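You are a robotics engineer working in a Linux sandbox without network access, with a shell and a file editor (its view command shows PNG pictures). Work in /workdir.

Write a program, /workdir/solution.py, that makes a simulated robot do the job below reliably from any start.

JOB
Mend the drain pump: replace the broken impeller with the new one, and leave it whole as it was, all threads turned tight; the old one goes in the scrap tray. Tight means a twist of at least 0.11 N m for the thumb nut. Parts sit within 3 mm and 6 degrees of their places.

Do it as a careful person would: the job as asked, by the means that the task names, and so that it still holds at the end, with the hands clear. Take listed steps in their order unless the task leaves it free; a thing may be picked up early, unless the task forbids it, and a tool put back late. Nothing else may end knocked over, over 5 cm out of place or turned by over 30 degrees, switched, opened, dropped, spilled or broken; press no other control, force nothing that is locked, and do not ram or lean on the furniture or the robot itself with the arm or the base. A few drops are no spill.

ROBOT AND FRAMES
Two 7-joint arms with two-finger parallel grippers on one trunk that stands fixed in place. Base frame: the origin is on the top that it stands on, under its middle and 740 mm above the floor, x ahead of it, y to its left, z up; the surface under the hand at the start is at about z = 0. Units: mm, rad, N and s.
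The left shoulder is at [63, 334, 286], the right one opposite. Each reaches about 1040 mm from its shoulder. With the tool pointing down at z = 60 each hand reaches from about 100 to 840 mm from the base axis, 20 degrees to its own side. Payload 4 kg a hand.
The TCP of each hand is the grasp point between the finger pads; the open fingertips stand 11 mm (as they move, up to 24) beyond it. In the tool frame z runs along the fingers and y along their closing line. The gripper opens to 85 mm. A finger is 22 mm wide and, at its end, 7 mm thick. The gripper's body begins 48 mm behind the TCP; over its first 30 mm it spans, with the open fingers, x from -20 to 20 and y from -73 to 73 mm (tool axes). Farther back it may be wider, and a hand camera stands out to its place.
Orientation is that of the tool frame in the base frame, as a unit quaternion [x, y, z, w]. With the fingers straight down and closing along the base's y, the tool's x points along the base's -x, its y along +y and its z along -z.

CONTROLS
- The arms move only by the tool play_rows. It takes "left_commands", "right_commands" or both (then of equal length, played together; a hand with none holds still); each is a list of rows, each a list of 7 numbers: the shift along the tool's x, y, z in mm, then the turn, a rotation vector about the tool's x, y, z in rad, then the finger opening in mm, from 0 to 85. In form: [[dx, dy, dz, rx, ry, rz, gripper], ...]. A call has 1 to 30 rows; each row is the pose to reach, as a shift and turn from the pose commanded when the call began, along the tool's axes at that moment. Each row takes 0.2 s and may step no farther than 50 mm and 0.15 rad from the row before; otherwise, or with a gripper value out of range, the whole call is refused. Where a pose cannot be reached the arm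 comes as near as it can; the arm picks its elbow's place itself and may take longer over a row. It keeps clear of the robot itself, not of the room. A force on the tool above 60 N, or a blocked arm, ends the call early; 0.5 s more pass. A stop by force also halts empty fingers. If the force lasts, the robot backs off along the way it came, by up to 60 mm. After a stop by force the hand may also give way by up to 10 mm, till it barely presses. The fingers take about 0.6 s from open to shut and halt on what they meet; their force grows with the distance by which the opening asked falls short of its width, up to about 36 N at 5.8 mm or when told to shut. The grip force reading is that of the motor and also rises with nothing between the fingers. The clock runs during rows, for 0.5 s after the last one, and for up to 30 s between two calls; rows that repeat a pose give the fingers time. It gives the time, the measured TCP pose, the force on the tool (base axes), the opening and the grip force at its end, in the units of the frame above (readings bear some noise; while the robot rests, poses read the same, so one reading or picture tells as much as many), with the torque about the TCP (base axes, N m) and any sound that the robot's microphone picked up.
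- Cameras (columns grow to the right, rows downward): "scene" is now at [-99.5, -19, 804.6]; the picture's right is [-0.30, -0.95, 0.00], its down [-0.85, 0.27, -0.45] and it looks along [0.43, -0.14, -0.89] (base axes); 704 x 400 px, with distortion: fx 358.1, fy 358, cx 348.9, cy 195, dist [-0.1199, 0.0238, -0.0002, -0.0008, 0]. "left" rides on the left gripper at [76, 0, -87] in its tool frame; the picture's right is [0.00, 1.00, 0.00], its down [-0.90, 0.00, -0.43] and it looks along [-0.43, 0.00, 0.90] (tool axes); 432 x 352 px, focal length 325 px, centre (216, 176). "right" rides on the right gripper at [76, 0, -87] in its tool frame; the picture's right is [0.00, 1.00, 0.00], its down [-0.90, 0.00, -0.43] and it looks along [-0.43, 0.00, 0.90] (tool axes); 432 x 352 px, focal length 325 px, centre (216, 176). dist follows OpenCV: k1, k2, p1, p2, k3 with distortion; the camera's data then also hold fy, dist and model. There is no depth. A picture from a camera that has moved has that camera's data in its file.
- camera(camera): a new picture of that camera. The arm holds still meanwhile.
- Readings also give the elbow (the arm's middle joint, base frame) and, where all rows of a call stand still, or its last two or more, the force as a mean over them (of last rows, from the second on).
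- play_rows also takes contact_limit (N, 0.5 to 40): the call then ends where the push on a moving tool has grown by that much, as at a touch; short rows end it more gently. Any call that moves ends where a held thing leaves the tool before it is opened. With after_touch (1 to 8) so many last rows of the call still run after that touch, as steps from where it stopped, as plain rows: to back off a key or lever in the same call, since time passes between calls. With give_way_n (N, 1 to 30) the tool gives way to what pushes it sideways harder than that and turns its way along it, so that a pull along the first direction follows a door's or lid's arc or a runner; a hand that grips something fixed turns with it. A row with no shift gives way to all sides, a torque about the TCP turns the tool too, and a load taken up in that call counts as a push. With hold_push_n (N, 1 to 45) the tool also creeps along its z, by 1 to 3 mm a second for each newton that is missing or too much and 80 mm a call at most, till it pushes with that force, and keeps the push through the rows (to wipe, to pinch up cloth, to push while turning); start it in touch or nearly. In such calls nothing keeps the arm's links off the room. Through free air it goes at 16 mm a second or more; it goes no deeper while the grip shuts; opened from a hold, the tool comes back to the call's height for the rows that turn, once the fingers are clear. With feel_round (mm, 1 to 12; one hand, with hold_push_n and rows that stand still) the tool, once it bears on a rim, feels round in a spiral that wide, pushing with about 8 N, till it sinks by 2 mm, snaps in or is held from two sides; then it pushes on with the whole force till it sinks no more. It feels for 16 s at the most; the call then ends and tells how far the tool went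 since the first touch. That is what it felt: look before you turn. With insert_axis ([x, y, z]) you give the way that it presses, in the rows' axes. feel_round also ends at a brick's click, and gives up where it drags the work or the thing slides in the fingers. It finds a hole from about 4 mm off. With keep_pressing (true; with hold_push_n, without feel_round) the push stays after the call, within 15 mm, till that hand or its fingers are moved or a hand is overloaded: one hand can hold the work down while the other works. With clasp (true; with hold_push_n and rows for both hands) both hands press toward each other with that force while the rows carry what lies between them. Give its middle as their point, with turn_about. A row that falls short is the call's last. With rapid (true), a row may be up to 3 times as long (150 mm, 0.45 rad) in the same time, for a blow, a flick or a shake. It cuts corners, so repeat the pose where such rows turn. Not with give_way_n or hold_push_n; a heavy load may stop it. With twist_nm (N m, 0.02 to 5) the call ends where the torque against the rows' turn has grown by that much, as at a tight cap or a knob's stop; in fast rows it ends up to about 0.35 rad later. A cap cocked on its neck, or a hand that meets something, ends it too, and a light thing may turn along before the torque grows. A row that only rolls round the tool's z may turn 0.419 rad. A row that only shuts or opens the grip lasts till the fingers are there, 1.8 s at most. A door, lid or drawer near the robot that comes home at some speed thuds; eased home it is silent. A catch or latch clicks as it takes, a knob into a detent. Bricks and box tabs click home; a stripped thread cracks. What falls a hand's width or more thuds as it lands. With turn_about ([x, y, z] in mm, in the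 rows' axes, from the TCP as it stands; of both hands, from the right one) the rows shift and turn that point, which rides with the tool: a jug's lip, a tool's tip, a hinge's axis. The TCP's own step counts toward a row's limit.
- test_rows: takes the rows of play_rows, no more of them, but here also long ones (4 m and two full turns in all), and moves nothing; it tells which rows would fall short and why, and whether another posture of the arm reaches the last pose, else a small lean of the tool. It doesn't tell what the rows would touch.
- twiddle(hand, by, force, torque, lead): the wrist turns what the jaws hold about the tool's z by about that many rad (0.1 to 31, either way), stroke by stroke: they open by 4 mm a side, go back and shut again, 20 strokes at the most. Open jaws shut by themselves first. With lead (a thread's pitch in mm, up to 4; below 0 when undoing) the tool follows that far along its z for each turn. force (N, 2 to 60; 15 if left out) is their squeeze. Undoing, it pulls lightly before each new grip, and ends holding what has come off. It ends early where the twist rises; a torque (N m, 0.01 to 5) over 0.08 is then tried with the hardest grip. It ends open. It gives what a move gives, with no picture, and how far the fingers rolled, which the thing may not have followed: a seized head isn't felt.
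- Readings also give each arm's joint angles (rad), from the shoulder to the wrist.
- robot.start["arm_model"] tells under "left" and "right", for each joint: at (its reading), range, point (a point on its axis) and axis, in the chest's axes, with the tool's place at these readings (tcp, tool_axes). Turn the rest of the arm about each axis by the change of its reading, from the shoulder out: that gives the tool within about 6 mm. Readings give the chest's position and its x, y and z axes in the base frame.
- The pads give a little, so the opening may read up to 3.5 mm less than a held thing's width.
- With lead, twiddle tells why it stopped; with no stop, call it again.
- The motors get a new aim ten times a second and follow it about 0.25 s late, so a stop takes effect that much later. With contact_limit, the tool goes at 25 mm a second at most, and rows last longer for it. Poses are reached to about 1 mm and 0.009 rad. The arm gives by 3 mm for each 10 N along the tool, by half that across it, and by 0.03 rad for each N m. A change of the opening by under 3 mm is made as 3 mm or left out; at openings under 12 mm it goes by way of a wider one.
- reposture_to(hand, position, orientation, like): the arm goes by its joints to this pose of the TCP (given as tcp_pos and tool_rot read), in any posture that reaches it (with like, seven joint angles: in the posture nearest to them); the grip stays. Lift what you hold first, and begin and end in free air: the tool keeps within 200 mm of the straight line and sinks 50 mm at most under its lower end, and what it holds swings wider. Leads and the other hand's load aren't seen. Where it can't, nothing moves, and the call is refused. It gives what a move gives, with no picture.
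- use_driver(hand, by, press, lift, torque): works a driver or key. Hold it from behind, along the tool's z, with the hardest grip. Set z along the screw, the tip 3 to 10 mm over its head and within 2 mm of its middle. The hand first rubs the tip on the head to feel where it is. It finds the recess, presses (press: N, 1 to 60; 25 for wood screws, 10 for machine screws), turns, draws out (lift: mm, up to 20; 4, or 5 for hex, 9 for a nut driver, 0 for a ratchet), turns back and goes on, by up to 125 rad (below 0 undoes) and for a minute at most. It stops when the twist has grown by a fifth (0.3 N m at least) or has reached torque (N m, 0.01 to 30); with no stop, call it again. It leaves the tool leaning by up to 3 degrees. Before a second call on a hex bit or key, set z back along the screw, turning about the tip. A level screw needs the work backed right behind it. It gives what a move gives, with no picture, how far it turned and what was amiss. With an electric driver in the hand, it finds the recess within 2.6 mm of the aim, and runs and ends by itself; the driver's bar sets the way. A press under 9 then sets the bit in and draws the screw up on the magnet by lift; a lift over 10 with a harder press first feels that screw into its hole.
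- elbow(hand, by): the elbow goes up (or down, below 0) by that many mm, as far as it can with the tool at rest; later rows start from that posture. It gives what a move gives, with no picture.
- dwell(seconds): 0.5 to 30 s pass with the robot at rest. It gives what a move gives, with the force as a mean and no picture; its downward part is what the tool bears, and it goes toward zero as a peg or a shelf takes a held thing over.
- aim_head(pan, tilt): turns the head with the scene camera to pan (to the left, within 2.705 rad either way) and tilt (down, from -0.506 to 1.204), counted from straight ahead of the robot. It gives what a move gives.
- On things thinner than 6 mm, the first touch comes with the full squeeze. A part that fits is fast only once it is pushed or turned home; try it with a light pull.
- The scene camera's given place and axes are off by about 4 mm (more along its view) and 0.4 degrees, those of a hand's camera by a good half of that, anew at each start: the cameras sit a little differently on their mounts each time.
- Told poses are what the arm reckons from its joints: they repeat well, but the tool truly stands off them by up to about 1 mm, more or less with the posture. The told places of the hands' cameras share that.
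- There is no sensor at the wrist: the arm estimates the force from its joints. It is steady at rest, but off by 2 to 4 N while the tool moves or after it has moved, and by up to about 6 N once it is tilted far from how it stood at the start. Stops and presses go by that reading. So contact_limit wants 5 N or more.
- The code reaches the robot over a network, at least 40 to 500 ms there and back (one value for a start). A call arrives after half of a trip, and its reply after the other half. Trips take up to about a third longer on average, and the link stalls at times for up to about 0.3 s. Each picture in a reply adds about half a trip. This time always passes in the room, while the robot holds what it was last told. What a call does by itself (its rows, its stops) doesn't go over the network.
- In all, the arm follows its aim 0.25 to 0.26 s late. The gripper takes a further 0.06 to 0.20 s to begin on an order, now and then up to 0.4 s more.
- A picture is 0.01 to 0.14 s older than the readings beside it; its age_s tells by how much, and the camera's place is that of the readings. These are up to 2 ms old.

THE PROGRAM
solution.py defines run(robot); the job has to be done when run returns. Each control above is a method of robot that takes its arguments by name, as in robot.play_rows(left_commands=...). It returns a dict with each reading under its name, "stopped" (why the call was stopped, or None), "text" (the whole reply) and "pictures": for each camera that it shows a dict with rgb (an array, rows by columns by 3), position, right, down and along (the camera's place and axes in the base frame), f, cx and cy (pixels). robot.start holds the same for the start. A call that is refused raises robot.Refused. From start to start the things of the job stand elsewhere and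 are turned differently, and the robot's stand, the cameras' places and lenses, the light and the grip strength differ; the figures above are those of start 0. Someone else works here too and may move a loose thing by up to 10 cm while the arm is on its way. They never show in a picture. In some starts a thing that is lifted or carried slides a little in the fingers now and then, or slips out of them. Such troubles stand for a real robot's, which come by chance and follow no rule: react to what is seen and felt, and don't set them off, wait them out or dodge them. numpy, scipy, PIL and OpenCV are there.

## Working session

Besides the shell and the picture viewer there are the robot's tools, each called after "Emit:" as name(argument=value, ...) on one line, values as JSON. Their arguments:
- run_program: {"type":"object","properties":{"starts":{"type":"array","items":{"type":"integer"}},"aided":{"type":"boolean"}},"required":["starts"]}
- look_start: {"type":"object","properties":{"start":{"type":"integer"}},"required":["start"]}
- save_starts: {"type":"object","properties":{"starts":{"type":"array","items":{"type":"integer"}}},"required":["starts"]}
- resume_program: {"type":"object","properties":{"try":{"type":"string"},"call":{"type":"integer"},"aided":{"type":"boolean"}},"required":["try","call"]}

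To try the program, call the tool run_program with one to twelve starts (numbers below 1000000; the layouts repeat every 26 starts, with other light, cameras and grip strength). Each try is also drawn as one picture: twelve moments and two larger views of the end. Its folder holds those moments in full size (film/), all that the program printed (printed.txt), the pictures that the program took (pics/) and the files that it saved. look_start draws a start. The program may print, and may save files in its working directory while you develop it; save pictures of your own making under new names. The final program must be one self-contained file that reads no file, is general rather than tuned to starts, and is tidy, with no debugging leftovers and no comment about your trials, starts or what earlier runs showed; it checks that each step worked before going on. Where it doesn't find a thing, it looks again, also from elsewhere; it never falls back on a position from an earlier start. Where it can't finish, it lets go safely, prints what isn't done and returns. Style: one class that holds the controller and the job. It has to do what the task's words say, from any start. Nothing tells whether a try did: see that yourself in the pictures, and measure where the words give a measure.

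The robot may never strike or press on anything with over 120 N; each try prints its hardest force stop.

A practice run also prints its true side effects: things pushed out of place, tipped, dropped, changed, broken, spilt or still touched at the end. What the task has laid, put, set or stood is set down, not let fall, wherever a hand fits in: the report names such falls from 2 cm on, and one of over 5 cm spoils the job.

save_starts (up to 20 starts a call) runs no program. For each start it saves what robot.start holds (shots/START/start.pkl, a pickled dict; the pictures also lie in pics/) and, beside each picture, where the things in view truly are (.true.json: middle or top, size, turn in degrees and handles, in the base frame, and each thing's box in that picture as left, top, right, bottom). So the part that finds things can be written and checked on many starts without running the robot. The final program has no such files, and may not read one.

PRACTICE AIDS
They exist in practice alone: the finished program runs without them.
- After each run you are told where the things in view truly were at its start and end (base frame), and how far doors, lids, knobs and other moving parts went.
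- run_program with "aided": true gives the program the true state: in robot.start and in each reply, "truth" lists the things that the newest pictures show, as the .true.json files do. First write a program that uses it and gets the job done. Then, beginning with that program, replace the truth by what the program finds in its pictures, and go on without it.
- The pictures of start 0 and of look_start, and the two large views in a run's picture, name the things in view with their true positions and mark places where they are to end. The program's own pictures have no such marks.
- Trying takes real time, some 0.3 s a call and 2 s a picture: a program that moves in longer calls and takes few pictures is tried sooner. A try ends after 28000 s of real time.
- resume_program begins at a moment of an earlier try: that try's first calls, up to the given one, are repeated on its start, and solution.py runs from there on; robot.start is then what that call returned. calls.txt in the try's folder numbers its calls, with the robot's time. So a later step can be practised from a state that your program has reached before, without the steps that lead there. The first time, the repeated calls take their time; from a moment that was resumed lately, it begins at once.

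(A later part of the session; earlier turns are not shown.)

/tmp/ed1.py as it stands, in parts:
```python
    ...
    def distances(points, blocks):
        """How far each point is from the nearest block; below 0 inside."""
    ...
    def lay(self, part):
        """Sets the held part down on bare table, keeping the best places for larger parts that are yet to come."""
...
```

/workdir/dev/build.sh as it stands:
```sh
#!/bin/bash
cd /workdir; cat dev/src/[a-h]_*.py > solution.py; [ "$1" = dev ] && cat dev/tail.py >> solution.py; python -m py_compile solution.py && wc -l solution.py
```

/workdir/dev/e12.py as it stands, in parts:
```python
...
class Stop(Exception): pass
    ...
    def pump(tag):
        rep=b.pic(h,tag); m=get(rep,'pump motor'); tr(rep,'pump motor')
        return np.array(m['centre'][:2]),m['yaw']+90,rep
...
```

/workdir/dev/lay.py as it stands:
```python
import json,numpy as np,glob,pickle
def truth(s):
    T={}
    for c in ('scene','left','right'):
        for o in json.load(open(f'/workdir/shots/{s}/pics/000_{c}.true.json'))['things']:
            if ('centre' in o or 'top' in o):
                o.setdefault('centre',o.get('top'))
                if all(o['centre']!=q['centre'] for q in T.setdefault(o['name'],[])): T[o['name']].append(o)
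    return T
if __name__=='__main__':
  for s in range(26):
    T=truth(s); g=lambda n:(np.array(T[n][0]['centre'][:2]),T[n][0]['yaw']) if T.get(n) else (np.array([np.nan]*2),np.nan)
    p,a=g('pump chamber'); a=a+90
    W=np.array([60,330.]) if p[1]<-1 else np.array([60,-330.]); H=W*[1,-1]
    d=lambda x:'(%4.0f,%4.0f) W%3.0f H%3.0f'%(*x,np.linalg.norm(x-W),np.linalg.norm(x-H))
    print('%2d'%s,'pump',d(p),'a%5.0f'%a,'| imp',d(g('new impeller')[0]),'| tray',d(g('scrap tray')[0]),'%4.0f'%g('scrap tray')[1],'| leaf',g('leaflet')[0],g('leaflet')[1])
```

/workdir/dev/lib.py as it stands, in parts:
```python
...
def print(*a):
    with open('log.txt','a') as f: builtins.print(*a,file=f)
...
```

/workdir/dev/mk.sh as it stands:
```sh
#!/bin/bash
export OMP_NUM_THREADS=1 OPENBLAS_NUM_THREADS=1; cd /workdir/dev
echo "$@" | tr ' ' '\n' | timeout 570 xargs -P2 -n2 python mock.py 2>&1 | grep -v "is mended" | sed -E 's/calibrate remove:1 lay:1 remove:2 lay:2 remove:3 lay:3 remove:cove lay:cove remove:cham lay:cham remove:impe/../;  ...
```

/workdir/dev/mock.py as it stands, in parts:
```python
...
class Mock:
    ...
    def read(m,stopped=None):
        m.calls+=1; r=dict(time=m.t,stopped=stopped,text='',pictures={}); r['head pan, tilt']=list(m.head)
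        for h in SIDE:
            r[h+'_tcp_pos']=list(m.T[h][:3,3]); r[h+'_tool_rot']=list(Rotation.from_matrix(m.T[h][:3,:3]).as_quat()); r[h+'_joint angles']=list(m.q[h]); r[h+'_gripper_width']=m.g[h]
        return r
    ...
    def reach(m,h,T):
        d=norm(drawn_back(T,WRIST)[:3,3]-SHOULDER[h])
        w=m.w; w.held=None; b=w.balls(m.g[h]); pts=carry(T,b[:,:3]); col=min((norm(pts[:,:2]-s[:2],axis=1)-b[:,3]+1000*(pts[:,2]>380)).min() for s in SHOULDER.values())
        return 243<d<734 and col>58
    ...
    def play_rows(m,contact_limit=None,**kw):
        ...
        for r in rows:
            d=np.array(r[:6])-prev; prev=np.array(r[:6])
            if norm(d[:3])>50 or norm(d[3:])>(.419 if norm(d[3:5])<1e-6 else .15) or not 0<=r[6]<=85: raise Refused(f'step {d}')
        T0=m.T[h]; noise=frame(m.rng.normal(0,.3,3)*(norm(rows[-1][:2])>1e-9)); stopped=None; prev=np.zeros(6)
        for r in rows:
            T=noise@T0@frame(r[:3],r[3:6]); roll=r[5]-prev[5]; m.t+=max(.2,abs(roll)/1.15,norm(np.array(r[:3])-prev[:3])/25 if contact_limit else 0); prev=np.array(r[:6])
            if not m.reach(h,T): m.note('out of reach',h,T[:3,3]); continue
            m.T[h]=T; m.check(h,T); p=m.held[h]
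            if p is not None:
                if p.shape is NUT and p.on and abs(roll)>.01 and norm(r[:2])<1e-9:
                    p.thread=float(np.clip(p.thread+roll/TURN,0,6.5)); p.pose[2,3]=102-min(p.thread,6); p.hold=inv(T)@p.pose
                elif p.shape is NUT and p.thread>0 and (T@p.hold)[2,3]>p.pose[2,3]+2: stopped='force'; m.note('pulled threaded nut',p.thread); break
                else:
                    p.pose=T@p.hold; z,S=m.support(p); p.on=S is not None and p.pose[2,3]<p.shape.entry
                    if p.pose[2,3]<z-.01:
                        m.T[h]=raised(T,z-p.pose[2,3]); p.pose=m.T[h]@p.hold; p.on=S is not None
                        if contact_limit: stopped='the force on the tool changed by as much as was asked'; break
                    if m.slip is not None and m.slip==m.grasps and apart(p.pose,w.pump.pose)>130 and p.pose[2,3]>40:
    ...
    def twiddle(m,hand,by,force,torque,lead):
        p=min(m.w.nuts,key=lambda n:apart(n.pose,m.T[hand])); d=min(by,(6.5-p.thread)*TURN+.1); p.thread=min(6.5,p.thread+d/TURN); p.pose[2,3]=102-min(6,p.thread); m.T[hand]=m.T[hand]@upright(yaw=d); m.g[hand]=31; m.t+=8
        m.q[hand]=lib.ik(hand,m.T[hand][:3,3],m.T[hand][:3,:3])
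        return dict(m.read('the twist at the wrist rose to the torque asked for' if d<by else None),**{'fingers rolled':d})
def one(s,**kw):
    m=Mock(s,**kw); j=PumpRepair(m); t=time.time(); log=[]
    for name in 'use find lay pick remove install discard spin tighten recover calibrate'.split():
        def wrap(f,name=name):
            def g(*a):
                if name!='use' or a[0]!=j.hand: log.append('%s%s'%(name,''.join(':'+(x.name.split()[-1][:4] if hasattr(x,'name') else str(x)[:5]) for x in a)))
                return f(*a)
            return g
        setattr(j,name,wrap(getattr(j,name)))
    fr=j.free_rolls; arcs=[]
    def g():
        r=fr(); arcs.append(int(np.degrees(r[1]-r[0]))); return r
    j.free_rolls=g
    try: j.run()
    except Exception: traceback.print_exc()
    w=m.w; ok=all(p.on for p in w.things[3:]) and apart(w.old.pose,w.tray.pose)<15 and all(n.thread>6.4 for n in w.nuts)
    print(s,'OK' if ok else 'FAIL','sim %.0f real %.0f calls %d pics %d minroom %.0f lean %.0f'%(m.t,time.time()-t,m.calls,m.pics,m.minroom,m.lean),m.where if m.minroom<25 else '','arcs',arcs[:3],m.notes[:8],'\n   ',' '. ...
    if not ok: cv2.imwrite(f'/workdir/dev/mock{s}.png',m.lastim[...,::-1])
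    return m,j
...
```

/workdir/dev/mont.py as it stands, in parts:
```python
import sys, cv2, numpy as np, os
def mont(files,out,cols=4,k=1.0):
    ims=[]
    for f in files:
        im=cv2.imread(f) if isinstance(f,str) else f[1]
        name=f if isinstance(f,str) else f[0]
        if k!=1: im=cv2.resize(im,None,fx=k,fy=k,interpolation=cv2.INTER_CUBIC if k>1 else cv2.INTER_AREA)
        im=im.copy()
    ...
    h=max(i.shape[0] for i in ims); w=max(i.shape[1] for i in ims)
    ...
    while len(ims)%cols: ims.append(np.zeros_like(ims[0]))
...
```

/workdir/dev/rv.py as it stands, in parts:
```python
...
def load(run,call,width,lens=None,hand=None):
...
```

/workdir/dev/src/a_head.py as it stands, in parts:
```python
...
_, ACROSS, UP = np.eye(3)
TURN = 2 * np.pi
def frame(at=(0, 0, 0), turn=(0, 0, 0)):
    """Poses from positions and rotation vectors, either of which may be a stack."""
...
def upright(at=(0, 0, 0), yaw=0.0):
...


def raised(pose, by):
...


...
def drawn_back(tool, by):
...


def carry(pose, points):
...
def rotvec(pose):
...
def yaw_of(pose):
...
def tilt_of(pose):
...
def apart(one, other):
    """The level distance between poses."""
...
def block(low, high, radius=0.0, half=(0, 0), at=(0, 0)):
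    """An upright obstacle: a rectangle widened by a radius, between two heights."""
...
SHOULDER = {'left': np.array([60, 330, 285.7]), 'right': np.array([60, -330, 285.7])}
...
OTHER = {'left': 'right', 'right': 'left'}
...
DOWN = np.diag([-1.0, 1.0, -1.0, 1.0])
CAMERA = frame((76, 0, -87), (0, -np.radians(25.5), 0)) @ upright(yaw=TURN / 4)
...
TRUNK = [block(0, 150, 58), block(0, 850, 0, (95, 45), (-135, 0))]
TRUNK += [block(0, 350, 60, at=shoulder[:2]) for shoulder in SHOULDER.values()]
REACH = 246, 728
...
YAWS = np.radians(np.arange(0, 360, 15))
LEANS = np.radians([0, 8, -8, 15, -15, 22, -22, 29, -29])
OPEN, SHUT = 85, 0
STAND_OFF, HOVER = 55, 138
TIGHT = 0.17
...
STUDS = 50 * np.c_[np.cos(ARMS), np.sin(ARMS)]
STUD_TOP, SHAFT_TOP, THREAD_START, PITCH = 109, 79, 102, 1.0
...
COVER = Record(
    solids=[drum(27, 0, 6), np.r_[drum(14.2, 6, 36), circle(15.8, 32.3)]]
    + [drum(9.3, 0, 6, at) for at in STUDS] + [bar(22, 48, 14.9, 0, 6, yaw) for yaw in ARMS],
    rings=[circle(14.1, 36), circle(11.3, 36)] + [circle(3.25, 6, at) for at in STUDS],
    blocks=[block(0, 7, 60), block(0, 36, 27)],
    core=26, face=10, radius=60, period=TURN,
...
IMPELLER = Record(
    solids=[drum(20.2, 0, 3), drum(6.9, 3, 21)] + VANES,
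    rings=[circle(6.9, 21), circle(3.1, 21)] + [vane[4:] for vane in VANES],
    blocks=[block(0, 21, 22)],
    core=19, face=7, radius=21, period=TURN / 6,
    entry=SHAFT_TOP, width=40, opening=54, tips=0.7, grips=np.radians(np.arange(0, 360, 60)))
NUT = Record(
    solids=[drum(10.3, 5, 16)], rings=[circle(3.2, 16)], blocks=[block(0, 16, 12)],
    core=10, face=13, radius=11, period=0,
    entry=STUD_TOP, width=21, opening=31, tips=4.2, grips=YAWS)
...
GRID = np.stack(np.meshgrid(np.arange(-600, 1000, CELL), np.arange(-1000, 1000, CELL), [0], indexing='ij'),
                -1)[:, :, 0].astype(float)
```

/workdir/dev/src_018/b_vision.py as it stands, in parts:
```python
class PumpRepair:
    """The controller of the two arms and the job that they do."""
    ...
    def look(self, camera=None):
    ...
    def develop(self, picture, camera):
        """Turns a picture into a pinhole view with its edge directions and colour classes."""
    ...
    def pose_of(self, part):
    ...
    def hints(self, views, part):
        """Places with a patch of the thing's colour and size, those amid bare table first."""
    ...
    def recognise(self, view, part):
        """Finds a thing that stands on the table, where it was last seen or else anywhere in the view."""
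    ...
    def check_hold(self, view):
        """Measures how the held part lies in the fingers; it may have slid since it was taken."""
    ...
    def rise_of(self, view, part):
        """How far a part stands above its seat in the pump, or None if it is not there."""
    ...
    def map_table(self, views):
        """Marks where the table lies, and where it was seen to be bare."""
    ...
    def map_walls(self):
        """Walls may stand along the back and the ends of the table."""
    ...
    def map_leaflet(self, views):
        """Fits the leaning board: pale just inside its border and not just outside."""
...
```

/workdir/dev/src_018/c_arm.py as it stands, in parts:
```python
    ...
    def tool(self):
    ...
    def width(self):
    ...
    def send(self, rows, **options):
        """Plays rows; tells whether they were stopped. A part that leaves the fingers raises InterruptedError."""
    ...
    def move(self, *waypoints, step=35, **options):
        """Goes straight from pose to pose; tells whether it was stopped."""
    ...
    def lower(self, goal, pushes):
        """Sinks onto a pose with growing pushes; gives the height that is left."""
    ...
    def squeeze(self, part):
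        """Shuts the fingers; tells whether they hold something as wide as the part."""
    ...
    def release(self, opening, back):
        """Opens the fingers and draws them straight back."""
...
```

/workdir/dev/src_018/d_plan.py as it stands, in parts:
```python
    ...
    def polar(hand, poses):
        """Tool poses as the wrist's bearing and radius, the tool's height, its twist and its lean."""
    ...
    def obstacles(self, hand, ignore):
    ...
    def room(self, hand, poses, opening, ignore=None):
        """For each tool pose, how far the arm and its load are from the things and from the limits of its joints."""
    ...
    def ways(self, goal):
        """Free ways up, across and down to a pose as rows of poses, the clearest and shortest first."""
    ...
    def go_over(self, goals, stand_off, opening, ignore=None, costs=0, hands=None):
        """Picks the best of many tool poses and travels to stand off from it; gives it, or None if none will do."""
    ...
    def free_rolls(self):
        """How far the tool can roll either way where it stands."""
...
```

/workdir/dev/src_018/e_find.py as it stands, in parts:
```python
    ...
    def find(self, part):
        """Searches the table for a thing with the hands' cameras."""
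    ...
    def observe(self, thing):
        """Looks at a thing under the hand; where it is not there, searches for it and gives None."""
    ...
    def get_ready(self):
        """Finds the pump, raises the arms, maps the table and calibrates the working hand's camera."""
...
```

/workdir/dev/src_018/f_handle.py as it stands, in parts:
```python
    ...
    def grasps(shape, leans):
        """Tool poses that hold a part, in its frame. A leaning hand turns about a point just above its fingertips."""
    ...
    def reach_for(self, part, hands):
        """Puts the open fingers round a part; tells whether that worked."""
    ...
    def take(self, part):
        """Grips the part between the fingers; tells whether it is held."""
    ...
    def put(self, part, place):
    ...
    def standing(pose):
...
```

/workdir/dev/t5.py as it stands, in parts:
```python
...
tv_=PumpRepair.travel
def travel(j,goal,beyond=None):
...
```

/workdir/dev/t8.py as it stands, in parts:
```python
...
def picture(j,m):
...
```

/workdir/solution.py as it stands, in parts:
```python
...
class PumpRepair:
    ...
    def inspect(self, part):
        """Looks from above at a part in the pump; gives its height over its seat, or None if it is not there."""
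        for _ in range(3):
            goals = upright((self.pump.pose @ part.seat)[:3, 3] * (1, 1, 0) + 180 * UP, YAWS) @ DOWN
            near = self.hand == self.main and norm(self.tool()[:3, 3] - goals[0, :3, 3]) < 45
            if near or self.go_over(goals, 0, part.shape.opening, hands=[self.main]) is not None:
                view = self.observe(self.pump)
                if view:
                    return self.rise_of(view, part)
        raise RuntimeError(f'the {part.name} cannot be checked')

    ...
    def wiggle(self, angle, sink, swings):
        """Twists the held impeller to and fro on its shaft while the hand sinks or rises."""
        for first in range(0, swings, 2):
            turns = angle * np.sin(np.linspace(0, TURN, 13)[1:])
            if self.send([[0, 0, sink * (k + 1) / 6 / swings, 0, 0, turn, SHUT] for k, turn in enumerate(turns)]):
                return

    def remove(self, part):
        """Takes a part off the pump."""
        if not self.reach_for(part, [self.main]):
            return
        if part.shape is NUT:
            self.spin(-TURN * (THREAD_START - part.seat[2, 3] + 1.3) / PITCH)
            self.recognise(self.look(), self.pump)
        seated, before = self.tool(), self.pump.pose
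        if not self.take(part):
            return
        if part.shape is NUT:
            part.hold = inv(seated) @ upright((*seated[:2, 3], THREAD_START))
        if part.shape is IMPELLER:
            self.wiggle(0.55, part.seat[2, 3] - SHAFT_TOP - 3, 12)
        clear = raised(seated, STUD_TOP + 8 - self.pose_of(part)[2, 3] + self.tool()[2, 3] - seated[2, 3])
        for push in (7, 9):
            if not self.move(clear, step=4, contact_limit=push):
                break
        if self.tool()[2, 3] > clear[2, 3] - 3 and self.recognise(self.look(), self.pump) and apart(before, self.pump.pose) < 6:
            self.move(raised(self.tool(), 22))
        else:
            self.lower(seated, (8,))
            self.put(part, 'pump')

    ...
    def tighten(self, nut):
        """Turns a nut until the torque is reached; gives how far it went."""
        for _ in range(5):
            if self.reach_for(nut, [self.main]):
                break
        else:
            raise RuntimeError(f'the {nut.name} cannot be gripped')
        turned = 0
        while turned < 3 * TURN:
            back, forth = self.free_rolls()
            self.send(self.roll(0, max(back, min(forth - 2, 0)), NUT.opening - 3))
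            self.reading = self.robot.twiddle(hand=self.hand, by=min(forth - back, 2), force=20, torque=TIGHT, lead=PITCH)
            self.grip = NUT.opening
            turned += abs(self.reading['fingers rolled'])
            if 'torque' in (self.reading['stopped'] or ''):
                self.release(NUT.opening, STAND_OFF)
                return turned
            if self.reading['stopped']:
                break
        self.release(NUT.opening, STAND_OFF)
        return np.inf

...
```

```bash
cd /workdir/dev && cp src_018/* src/ && cat > rp.py <<'E'
import glob
def rep(f,a,b,n=1):
    fs=[g for g in sorted(glob.glob('/workdir/dev/src/*.py')) if a in open(g).read()]
    assert len(fs)==1,(fs,a)
    s=open(fs[0]).read(); assert n==0 or s.count(a)==n,(s.count(a),a); open(fs[0],'w').write(s.replace(a,b))
def sub(a,b): rep('',a,b)
def between(first,nxt,new):
    """replace from the text `first` up to (not including) the text `nxt`"""
    fs=[g for g in sorted(glob.glob('/workdir/dev/src/*.py')) if first in open(g).read()]
    assert len(fs)==1,(fs,first)
    s=open(fs[0]).read(); assert s.count(first)==1; a=s.index(first); b=s.index(nxt,a+1) if nxt else len(s)
    open(fs[0],'w').write(s[:a]+new+s[b:])
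E
python /tmp/ed1.py; python /tmp/ed2.py; cat > src/g_pump.py <<'E'
    # ------------------------------------------------------------------ work on the pump

    def inspect(self, part):
        """Looks from above how far a part stands over its seat in the pump; if it is not there, searches for it."""
        part.place, part.pose, part.rise = 'pump', None, 0
        for _ in range(3):
            goals = upright(self.pose_of(part)[:3, 3] * (1, 1, 0) + 180 * UP, YAWS) @ DOWN
            near = self.hand == self.main and norm(self.tool()[:3, 3] - goals[0, :3, 3]) < 45
            there = near or self.go_over(goals, 0, part.shape.opening, hands=[self.main]) is not None
            if there and (view := self.observe(self.pump)):
                break
        else:
            raise RuntimeError(f'the {part.name} cannot be checked')
        rise = self.rise_of(view, part)
        if rise is None:
            part.place, part.pose = 'table', self.standing(self.pose_of(part))
            self.find(part)
        elif rise > 2.5:
            part.rise = rise

    def shift_pump(self, goal):
        """Drags the pump to a pose nearby, holding it by the inlet's tube."""
        for _ in range(4):
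            if not 2 < np.hypot(apart(goal, self.pump.pose), 50 * yaw_of(inv(goal) @ self.pump.pose)) < 40:
                return
            if self.reach_for(self.cover, [self.main]):
                before = self.tool()
                if self.squeeze(self.cover):
                    self.move(goal @ inv(self.pump.pose) @ before, step=2, contact_limit=15)
                self.pump.pose = self.standing(self.tool() @ inv(before) @ self.pump.pose)
                self.release(COVER.opening, STAND_OFF)
                self.observe(self.pump)

    def make_room(self):
        """Moves the pump a little if a nut stands too near an arm's column for the hand to turn there."""
        shifts = np.array([(x, y, 0) for x, y in product(range(-32, 33, 4), repeat=2) if np.hypot(x, y) < 33])
        poses = frame(shifts) @ self.pump.pose
        nuts = carry(poses, np.c_[STUDS, [0] * 3])[..., :2]
        space = norm(nuts - SHOULDER[OTHER[self.main]][:2], axis=2).min(1)
        rim = carry(poses, np.linspace(PLATE[[0, 1, 3, 2]], PLATE[[1, 3, 2, 0]], 8).reshape(-1, 3))
        free = self.distances(rim, self.obstacles(self.main, self.pump)).min(1)
        steps = norm(shifts, axis=1)
        if space[steps.argmin()] < 127:
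            costs = steps + 5 * (137 - space).clip(0) + 0.5 * (40 - free).clip(0) + 20 * (8 - free).clip(0)
            self.shift_pump(poses[costs.argmin()])

    def roll(self, angle, opening, sink=0.0):
        """Sets the fingers, then rolls and sinks the tool slowly till it rests; tells whether it got there."""
        goal = self.tool() @ upright(yaw=angle)
        shares = np.r_[np.linspace(0, 1, int(abs(angle) / 0.19) + 2), 1]
        stopped = self.send([[0, 0, share * sink, 0, 0, share * angle, opening] for share in shares])
        return not stopped and norm(rotvec(inv(self.tool()) @ goal)) < 0.15

    def spin(self, nut, height):
        """Runs the nut between the open fingers along its thread by a height; tells whether each stroke took it."""
        angle, opening = -TURN * height / PITCH, NUT.opening - 3
        back, forth = self.free_rolls()[::int(np.sign(angle))]
        if abs(forth - back) < 0.3:
            raise RuntimeError(f'there is no room to turn the {nut.name}')
        strokes = int(np.ceil(angle / (forth - back)))
        for stroke in range(strokes):
            if not self.roll(-angle / strokes if stroke else back, opening):
                return False
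            if stroke % 4 == 1 and self.recognise(self.look(), self.pump) and apart(self.tool(), self.pose_of(nut)) > 5:
                return False
            if not self.roll(angle / strokes, SHUT, -height / strokes) or abs(self.width() - NUT.width) > 3:
                return False
        return self.roll(-angle / strokes / 2, opening)

    def wiggle(self, angle, sink, swings):
        """Twists the held impeller to and fro on its shaft while the hand sinks or rises."""
        turns = angle * np.sin(np.linspace(0, TURN, 13)[1:])
        for _ in range(0, swings, 2):
            if self.send([[0, 0, sink * (k + 1) / 6 / swings, 0, 0, turn, SHUT] for k, turn in enumerate(turns)]):
                return

    def remove(self, part):
        """Takes a part off the pump."""
        if not self.reach_for(part, [self.main]):
            return
        if part.shape is NUT:
            if not self.spin(part, max(THREAD_START - self.pose_of(part)[2, 3], 0) + 1.3):
                self.put(part, 'pump')
                self.inspect(part)
                return
            part.rise = max(part.rise, THREAD_START - part.seat[2, 3])
            self.recognise(self.look(), self.pump)
        seated, before = self.tool(), self.pump.pose
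        if not self.take(part):
            self.inspect(part)
            return
        clear = raised(seated, max(STUD_TOP + 8 - self.pose_of(part)[2, 3], 8))
        if part.shape is IMPELLER:
            self.wiggle(0.55, part.seat[2, 3] - SHAFT_TOP - 3, 12)
        for push in 7, 9:
            if not self.move(clear, step=4, contact_limit=push):
                break
        risen = self.tool()[2, 3] > clear[2, 3] - 3
        if risen and self.recognise(self.look(), self.pump) and apart(before, self.pump.pose) < 6:
            self.move(raised(self.tool(), 22))
        else:
            self.lower(seated, (8,))
            self.put(part, 'pump')
            self.inspect(part)

    def enter(self, part, seat):
        """Lowers the held part onto its studs or shaft; tells whether they went into it."""
        def over(height):
            return raised(self.pump.pose @ seat @ inv(part.hold), height - seat[2, 3])

        entry = part.shape.entry
        for _ in range(4):
            self.move(over(entry + 8), step=8, contact_limit=8)
            view = self.look()
            self.check_hold(view)
            if not self.recognise(view, self.pump) or apart(over(entry), self.tool()) > 6 or tilt_of(part.hold) > 0.06:
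                break
            self.move(over(entry + 5), over(entry + 2), step=3)
            self.lower(over(seat[2, 3]), (6,))
            if self.pose_of(part)[2, 3] < entry - 2.5:
                return True
        self.move(raised(self.tool(), HOVER - self.pose_of(part)[2, 3]))
        return False

    def install(self, part):
        """Puts the held part on the pump and brings it home; lays it down for a new grip if that does not work."""
        shape, goal = part.shape, None
        rest = THREAD_START if shape is NUT else part.seat[2, 3]
        seats = upright((*part.seat[:2, 3], rest), np.arange(0, TURN - 0.01, shape.period) if shape.period else YAWS)
        goals = self.pump.pose @ seats @ inv(part.hold)
        if self.hand == self.main and tilt_of(part.hold) < 0.06:
            costs = 0.05 * apart(goals @ CAMERA, self.pump.pose)
            goal = self.go_over(goals, HOVER - rest, shape.opening, self.pump, costs)
        if goal is None:
            self.lay(part)
            return
        seat, before = seats[abs(goals - goal).sum((1, 2)).argmin()], self.pump.pose
        if not self.observe(self.pump) or apart(before, self.pump.pose) > 10 or tilt_of(part.hold) > 0.06:
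            return
        if not self.enter(part, seat):
            self.lay(part)
            return

        def gap():
            return self.pose_of(part)[2, 3] - rest

        if shape is NUT:
            self.held, part.place, part.rise = None, 'pump', 0
            self.spin(part, part.seat[2, 3] - rest + 0.3)
        else:
            for push in 8, 10, 12:
                if gap() > 1.2:
                    self.move(raised(self.tool(), 2))
                    self.lower(raised(self.tool(), -gap()), (push,))
        if shape is IMPELLER:
            if gap() > 1.2:
                self.wiggle(0.3, gap() + 2, 2 * int(gap() / 3 + 1))
            self.lower(raised(self.tool(), -gap()), (16,))
        self.put(part, 'pump')

    def tighten(self, nut):
        """Turns a nut until the torque is reached; gives how far it went, or infinity if it did not get tight."""
        if not any(self.reach_for(nut, [self.main]) for _ in range(5)):
            raise RuntimeError(f'the {nut.name} cannot be gripped')
        turned, stopped, elbow = 0, '', self.reading[self.hand + '_elbow'][2]
        while turned < 3 * TURN and not stopped:
            back, forth = self.free_rolls()
            self.roll(max(back, min(forth - 2, 0)), NUT.opening - 3)
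            self.reading = self.robot.twiddle(hand=self.hand, by=max(min(forth - back, 1.2), 0.1), force=20,
                                              torque=TIGHT, lead=PITCH)
            turned, stopped = turned + max(abs(self.reading['fingers rolled']), 0.1), self.reading['stopped'] or ''
            sunk = elbow - self.reading[self.hand + '_elbow'][2]
            if sunk > 30:
                self.reading = self.robot.elbow(hand=self.hand, by=sunk)
        self.release(NUT.opening, STAND_OFF)
        return turned if 'torque' in stopped else np.inf

E
python - <<'E'
s=open('/workdir/dev/mock.py').read()
s=s.replace("r[h+'_gripper_width']=m.g[h]","r[h+'_gripper_width']=m.g[h]; r[h+'_elbow']=[0,0,600]; r[h+'_force']=[0,0,0]; r[h+'_moment']=[0,0,0]")
s=s.replace("""            if p is not None:
                if p.shape is NUT and p.on""","""            if p is w.cover and p.on and all(n.thread>0 for n in w.nuts):
                D=T@p.hold@inv(p.pose); D=w.standing(D@w.pump.pose)@inv(w.pump.pose)
                for o in w.things:
                    if o.on or o is w.pump: o.pose=D@o.pose
            elif p is not None:
                if p.shape is NUT and p.on""")
s=s.replace("'use find lay pick remove install discard spin tighten recover calibrate'","'use find lay pick remove install discard spin tighten recover calibrate shift_pump'")
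s=s.replace("str(x)[:5]) for x in a)","str(x)[:5] if not isinstance(x,np.ndarray) else str((x-j.pump.pose)[:2,3].round())) for x in a)")
s=s.replace("calibrate remove","calibrate remove")
open('/workdir/dev/mock.py','w').write(s)
s=open('/workdir/dev/mk.sh').read()
s=s.replace("s/calibrate remove:1","s/calibrate //; s/remove:1")
open('/workdir/dev/mk.sh','w').write(s)
E
./build.sh && time ./mk.sh 0 2 3 12
```

```text
1221 solution.py
Stopped: the new impeller did not get to the pump. 
3 FAIL sim 700 real 30 calls 172 pics 64 minroom 53 lean 0  arcs [264, 264, 264] [] 
    use:left .. discard discard pick pick find pick find pick find pick find pick find pick find pick find pick find pick find pick find pick find pick find pick find pick find pick find pick find pick find pick find pick find pick find pick find pick find pick find
0 OK sim 1409 real 38 calls 343 pics 83 minroom 45 lean 0  arcs [264, 264, 141] [] 
    use:left shift_pump:[ 0. 28.] .. discard pick pick install .. shift_pump:[ -0. -28.]
Stopped: the right arm cannot make way. 
12 FAIL sim 788 real 30 calls 196 pics 57 minroom 29 lean 22  arcs [264, 264, 141] [] 
    use:left shift_pump:[ 0. 28.] .. discard discard pick use:right find pick install lay pick use:left
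2 OK sim 1422 real 38 calls 352 pics 82 minroom 44 lean 22  arcs [264, 136, 204] [] 
    use:left .. discard discard pick pick install lay pick install .. shift_pump:[ 0. -0.]
real	1m17.462s
user	2m14.841s
sys	0m1.602s
```

```bash
cd /workdir/dev && cat t5.py; cat > t9.py <<'E'
from mock import *
m=Mock(3); j=PumpRepair(m); j.get_ready(); j.new.pose=m.w.new.pose
for h in 'left','right':
  G=j.new.pose@j.grasps(IMPELLER,LEANS)
  r=j.room(h,G,54,j.new); r2=j.room(h,drawn_back(G,55),54,j.new); P=j.polar(h,G)
  for k in np.argsort(-np.minimum(r,r2))[:6]: print(h,r[k].round(1),r2[k].round(1),np.degrees(P[k,3:]).round(), m.reach(h,G[k]),m.reach(h,drawn_back(G[k],55)))
  if h=='left':
    j.grip=54
    for k in np.argsort(-np.minimum(r,r2))[:3]: print(len(j.ways(drawn_back(G[k],55))))
E
python t9.py
```

```text
from t4 import *
import mock
tv_=PumpRepair.travel
def travel(j,goal,beyond=None):
    r=tv_(j,goal,beyond)
    if not r and N[0]<6:
        N[0]+=1; print('travel failed',j.hand,j.polar(j.hand,j.tool()),j.polar(j.hand,goal),goal[:3,3],why(j,j.hand,j.tool(),30),why(j,j.hand,goal,30))
    return r
PumpRepair.travel=travel
go=PumpRepair.go_over
def go_over(j,goals,so,op,ignore=None,costs=0,hands=None):
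    r=go(j,goals,so,op,ignore,costs,hands)
    if r is None and N[1]<2:
        N[1]+=1
        for h in hands or [j.hand]:
            room=np.minimum(j.room(h,goals,op,ignore),j.room(h,drawn_back(goals,so),op,ignore)); k=room.argmax(); print('go_over failed',h,len(goals),room.max(),goals[k,:3,3],j.polar(h,goals[k]),why(j,h,goals[k],op,ignore),np.min(costs))
    return r
PumpRepair.go_over=go_over
for a in sys.argv[1:]:
    N=[0,0]; v=[int(x) if x else None for x in a.split(',')]+[None,None]; one(v[0],mover=v[1],slip=v[2])
left -1.1 18.9 [128. -23. -18.] False True
left -1.8 -1.8 [80.  0.  0.] True True
left -1.1 -5.9 [308. -23. -18.] False True
left -6.5 9.1 [131. -17. -14.] False True
left -6.5 9.1 [311. -17. -14.] False True
left -11.8 -2.0 [134. -11. -10.] False False
3
3
3
right -2.0 29.7 [197.  -8.  28.] True True
right -21.2 9.8 [172.   3.  22.] False True
right -8.4 -26.6 [173.   3.  29.] True True
right -34.7 -4.0 [200.  -7.  21.] False False
right -37.6 -6.8 [151.  14.  25.] False False
right -56.2 -26.0 [171.   2.  15.] False False
```

```bash
cd /workdir/dev && cat t4.py | head -30; python - <<'E'
from rp import sub
sub("block(0, 350, 60, at=shoulder[:2])","block(0, 350, 55, at=shoulder[:2])")
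s=open('t5.py').read().replace("def travel(j,goal,beyond=None):\n    r=tv_(j,goal,beyond)","def travel(j,goal,*beyond):\n    r=tv_(j,goal,*beyond)")
open('t5.py','w').write(s)
E
python t5.py 12 20 3 2>&1 | cut -c1-330
```

```text
from mock import *
def why(j,hand,T,opening,ignore=None):
    ob=j.obstacles(hand,ignore); out=[]
    j.obstacles=lambda h,i: []; out.append(int(j.room(hand,T[None],opening)[0]))
    for o in ob:
        j.obstacles=lambda h,i: [o]; r=j.room(hand,T[None],opening)[0]
        if r<min(25,out[0]): out.append((o[0][:3,3].round().astype(int).tolist(),int(r)))
    del j.obstacles; return out
if __name__=='__main__':
    m,j=one(1)
    print(j.tool().round(2)); print([f[0][:3,3].round() for f in j.fixtures])
    for y in YAWS[::3]: print(why(j,j.hand,upright(j.pump.pose[:3,3]+190*UP,y)@DOWN,85))
    print(why(j,j.hand,j.tool(),85))
    m,j=one(13); im=(j.bare*128+j.table*64).astype(np.uint8)[::-1,::-1]; print(j.tool().round(2),why(j,j.hand,j.tool(),30))
    cv2.imwrite('m0.png',np.hstack([cv2.cvtColor(im,cv2.COLOR_GRAY2BGR)[90:442],m.lastim[...,::-1]]))
Traceback (most recent call last):
  File "/workdir/dev/mock.py", line 164, in one
    try: j.run()
         ~~~~~^^
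  File "sol", line 1211, in run
  File "sol", line 1166, in refit
  File "sol", line 1158, in transfer
  File "/workdir/dev/mock.py", line 157, in g
    return f(*a)
  File "sol", line 890, in pick
  File "sol", line 853, in reach_for
  File "sol", line 789, in observe
  File "/workdir/dev/mock.py", line 157, in g
    return f(*a)
  File "sol", line 778, in find
  File "/workdir/dev/t5.py", line 12, in go_over
    r=go(j,goals,so,op,ignore,costs,hands)
  File "sol", line 728, in go_over
  File "/workdir/dev/t5.py", line 7, in travel
    N[0]+=1; print('travel failed',j.hand,j.polar(j.hand,j.tool()),j.polar(j.hand,goal),goal[:3,3],why(j,j.hand,j.tool(),30),why(j,j.hand,goal,30))
                                                                                                   ~~~^^^^^^^^^^^^^^^^^^^^^^
  File "/workdir/dev/t4.py", line 4, in why
    j.obstacles=lambda h,i: []; out.append(int(j.room(hand,T[None],opening)[0]))
                                               ~~~~~~^^^^^^^^^^^^^^^^^^^^^^
  File "sol", line 680, in room
numpy.exceptions.AxisError: axis 1 is out of bounds for array of dimension 1
12 FAIL sim 742 real 31 calls 184 pics 53 minroom 33 lean 0  arcs [264, 264, 141] [] 
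    use:left calibrate shift_pump:[ 0. 28.] remove:1 lay:1 remove:2 lay:2 remove:3 lay:3 remove:cove lay:cove remove:cham lay:cham remove:impe discard:impe discard:impe pick:impe use:right find:impe
Traceback (most recent call last):
  File "/workdir/dev/mock.py", line 164, in one
    try: j.run()
         ~~~~~^^
  File "sol", line 1211, in run
  File "sol", line 1158, in transfer
  File "/workdir/dev/mock.py", line 157, in g
    return f(*a)
  File "sol", line 927, in lay
  File "/workdir/dev/t5.py", line 12, in go_over
    r=go(j,goals,so,op,ignore,costs,hands)
  File "sol", line 728, in go_over
  File "/workdir/dev/t5.py", line 7, in travel
    N[0]+=1; print('travel failed',j.hand,j.polar(j.hand,j.tool()),j.polar(j.hand,goal),goal[:3,3],why(j,j.hand,j.tool(),30),why(j,j.hand,goal,30))
                                                                                                   ~~~^^^^^^^^^^^^^^^^^^^^^^
  File "/workdir/dev/t4.py", line 4, in why
    j.obstacles=lambda h,i: []; out.append(int(j.room(hand,T[None],opening)[0]))
                                               ~~~~~~^^^^^^^^^^^^^^^^^^^^^^
  File "sol", line 680, in room
numpy.exceptions.AxisError: axis 1 is out of bounds for array of dimension 1
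20 FAIL sim 596 real 16 calls 136 pics 34 minroom 99 lean 0  arcs [264, 264, 136] [] 
    use:right calibrate remove:1 lay:1 remove:2 lay:2 remove:3 lay:3 remove:cove lay:cove
Traceback (most recent call last):
  File "/workdir/dev/mock.py", line 164, in one
    try: j.run()
         ~~~~~^^
  File "sol", line 1211, in run
  File "sol", line 1166, in refit
  File "sol", line 1158, in transfer
  File "/workdir/dev/mock.py", line 157, in g
    return f(*a)
  File "sol", line 890, in pick
  File "sol", line 849, in reach_for
  File "/workdir/dev/t5.py", line 12, in go_over
    r=go(j,goals,so,op,ignore,costs,hands)
  File "sol", line 728, in go_over
  File "/workdir/dev/t5.py", line 7, in travel
    N[0]+=1; print('travel failed',j.hand,j.polar(j.hand,j.tool()),j.polar(j.hand,goal),goal[:3,3],why(j,j.hand,j.tool(),30),why(j,j.hand,goal,30))
                                                                                                   ~~~^^^^^^^^^^^^^^^^^^^^^^
  File "/workdir/dev/t4.py", line 4, in why
    j.obstacles=lambda h,i: []; out.append(int(j.room(hand,T[None],opening)[0]))
                                               ~~~~~~^^^^^^^^^^^^^^^^^^^^^^
  File "sol", line 680, in room
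numpy.exceptions.AxisError: axis 1 is out of bounds for array of dimension 1
3 FAIL sim 639 real 26 calls 145 pics 40 minroom 53 lean 0  arcs [264, 264, 264] [] 
    use:left calibrate remove:1 lay:1 remove:2 lay:2 remove:3 lay:3 remove:cove lay:cove remove:cham lay:cham remove:impe discard:impe discard:impe pick:impe
```

```bash
cd /workdir/dev && sed -i 's/j.obstacles=lambda h,i: \[\]; out/j.obstacles=lambda h,i: [block(0,1,0,at=(9e3,0))]; out/' t4.py && export OMP_NUM_THREADS=1 && (python t5.py 12 > /tmp/o1 2>&1 & python t5.py 20 3 > /tmp/o2 2>&1; wait; cut -c1-330 /tmp/o1 /tmp/o2)
```

```text
travel failed right [  0.97 348.96 200.08   3.22  -0.     0.  ] [  0.51 625.41 200.     3.16   0.     0.  ] [606. -25. 200.] [101] [55, ([1711, -190, 750], 20), ([1711, -190, 1030], 5)]
travel failed right [  0.97 348.96 200.08   3.22  -0.     0.  ] [  0.51 625.41 200.     3.68   0.     0.  ] [606. -25. 200.] [101] [55, ([1711, -190, 1030], 5)]
travel failed right [  1.15 697.    77.4    4.34  -0.36   0.14] [  1.01 330.   420.     3.14   0.     0.  ] [236.46 -51.14 420.  ] [26] [30]
Stopped: the right arm cannot make way. Not done: fitting the new impeller; fitting the pump chamber; fitting the inlet cover; making room to turn the nuts; fitting the thumb nut 3; fitting the thumb nut 2; fitting the thumb nut 1; tightening the thumb nuts; moving the pump back to its place.
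12 FAIL sim 789 real 35 calls 196 pics 57 minroom 29 lean 22  arcs [264, 264, 141] [] 
    use:left calibrate shift_pump:[ 0. 28.] remove:1 lay:1 remove:2 lay:2 remove:3 lay:3 remove:cove lay:cove remove:cham lay:cham remove:impe discard:impe discard:impe pick:impe use:right find:impe pick:impe install:impe lay:impe pick:impe use:left
travel failed right [  1.51 479.62 179.5    2.68   0.    -0.  ] [  2.72 387.44  95.34   2.78   0.    -0.  ] [-293.83 -172.17   95.34] [91] [22]
travel failed right [  1.51 479.62 179.5    2.68   0.    -0.  ] [  2.72 387.42  95.34   3.3    0.    -0.  ] [-293.77 -172.06   95.34] [91] [22]
travel failed right [  1.51 479.62 179.5    2.68   0.    -0.  ] [  2.61 452.54  95.34   2.89   0.    -0.  ] [-329.83 -100.17   95.34] [91] [34]
travel failed right [  1.51 479.62 179.5    2.68   0.    -0.  ] [ -2.91 252.51  95.34   2.91   0.    -0.  ] [-185.76 -388.     95.34] [91] [4]
travel failed right [  1.51 479.62 179.5    2.68   0.    -0.  ] [  2.72 387.51  95.34   2.25   0.    -0.  ] [-293.94 -172.23   95.34] [91] [22]
travel failed right [  1.51 479.62 179.5    2.68   0.    -0.  ] [  2.61 452.54  95.34   3.41   0.    -0.  ] [-329.77 -100.06   95.34] [91] [34]
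go_over failed right 3600 36.270662847252765 [-311.88  -99.79   40.34] [  2.59 437.37  40.34   4.74   0.     0.  ] [36] 18.0407377934622
Stopped: there is no free place for the inlet cover. Not done: taking off the inlet cover; taking off the pump chamber; putting the broken impeller in the scrap tray; fitting the new impeller; fitting the pump chamber; fitting the inlet cover; making room to turn the nuts; fitting the thumb nut 3; fitting the thumb nut 2; fittin
go_over failed right 3600 36.270662847252765 [-311.88  -99.79   40.34] [  2.59 437.37  40.34   4.74   0.     0.  ] [36] 18.0407377934622
20 FAIL sim 604 real 21 calls 139 pics 34 minroom 99 lean 0  arcs [264, 264, 136] [] 
    use:right calibrate remove:1 lay:1 remove:2 lay:2 remove:3 lay:3 remove:cove lay:cove lay:cove
travel failed left [ -2.2  260.34  85.39   2.34   0.19   0.18] [ -1.53 450.64  76.96   2.58  -0.2   -0.32] [  19.45 -220.71   76.96] [32, ([0, 0, 75], 11), ([-135, 0, 425], 22)] [71, ([60, -330, 175], 20)]
The pump is mended.
3 OK sim 1344 real 42 calls 307 pics 76 minroom 52 lean 0  arcs [264, 264, 264] [] 
    use:left calibrate remove:1 lay:1 remove:2 lay:2 remove:3 lay:3 remove:cove lay:cove remove:cham lay:cham remove:impe discard:impe discard:impe pick:impe pick:impe install:impe pick:cham install:cham pick:cove install:cove pick:3 install:3 pick:2 install:2 pick:1 install:1 shift_pump:[ 0. -0.]
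```

```bash
cd /workdir/dev && cat > t10.py <<'E'
from tv import *
import lay
from t8 import picture
ims=[]
for r in sys.argv[1:]:
    s=int(r.split('start')[1]); st=pickle.load(open(f'/workdir/shots/{s%26}/start.pkl','rb')); j=PumpRepair(Record(start=st)); views=[]
    for f in sorted(glob.glob(f'/workdir/runs/{r}/pics/*scene.png'))[:5]:
        d=json.load(open(f[:-4]+'.json')); d['rgb']=cv2.imread(f)[...,::-1]; views.append(j.develop(d,'scene'))
    j.map_table(views); j.recognise(views[0],j.pump); j.main='left' if j.pump.pose[1,3]<0 else 'right'
    top=carry(inv(j.pump.pose),GRID[j.table]); j.map_walls(); j.map_leaflet(views); print(r,top.min(0).round(),top.max(0).round(),(inv(j.pump.pose)@j.fixtures[-1][0])[:2,3].round())
    for t in j.tray,j.new: t.pose=next(iter(j.hints(views,t)),None)
    for t in j.things: t.on=t.place=='pump'
    im=picture(j,Record(w=j,leaf=j.fixtures[-1][0]@frame((-96,0,0)))); cv2.putText(im,r,(10,30),0,1,(0,0,0),2); ims.append(im)
cv2.imwrite('a.png',np.vstack([np.hstack(ims[i:i+2]) for i in range(0,len(ims),2)]))
E
python t10.py 018_start13 018_start19 018_start11 018_start9 018_start15 018_start7
```

```text
018_start13 [-248. -630.   -0.] [488. 627.   0.] [285.  40.]
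018_start19 [-248. -630.   -0.] [484. 621.   0.] [293. 126.]
018_start11 [-242. -616.   -0.] [484. 622.   0.] [246. 120.]
018_start9 [-253. -634.   -0.] [488. 623.   0.] [ 210. -113.]
018_start15 [-243. -622.   -0.] [486. 614.   0.] [ 192. -114.]
018_start7 [-254. -617.   -0.] [477. 617.   0.] [330.  63.]
```

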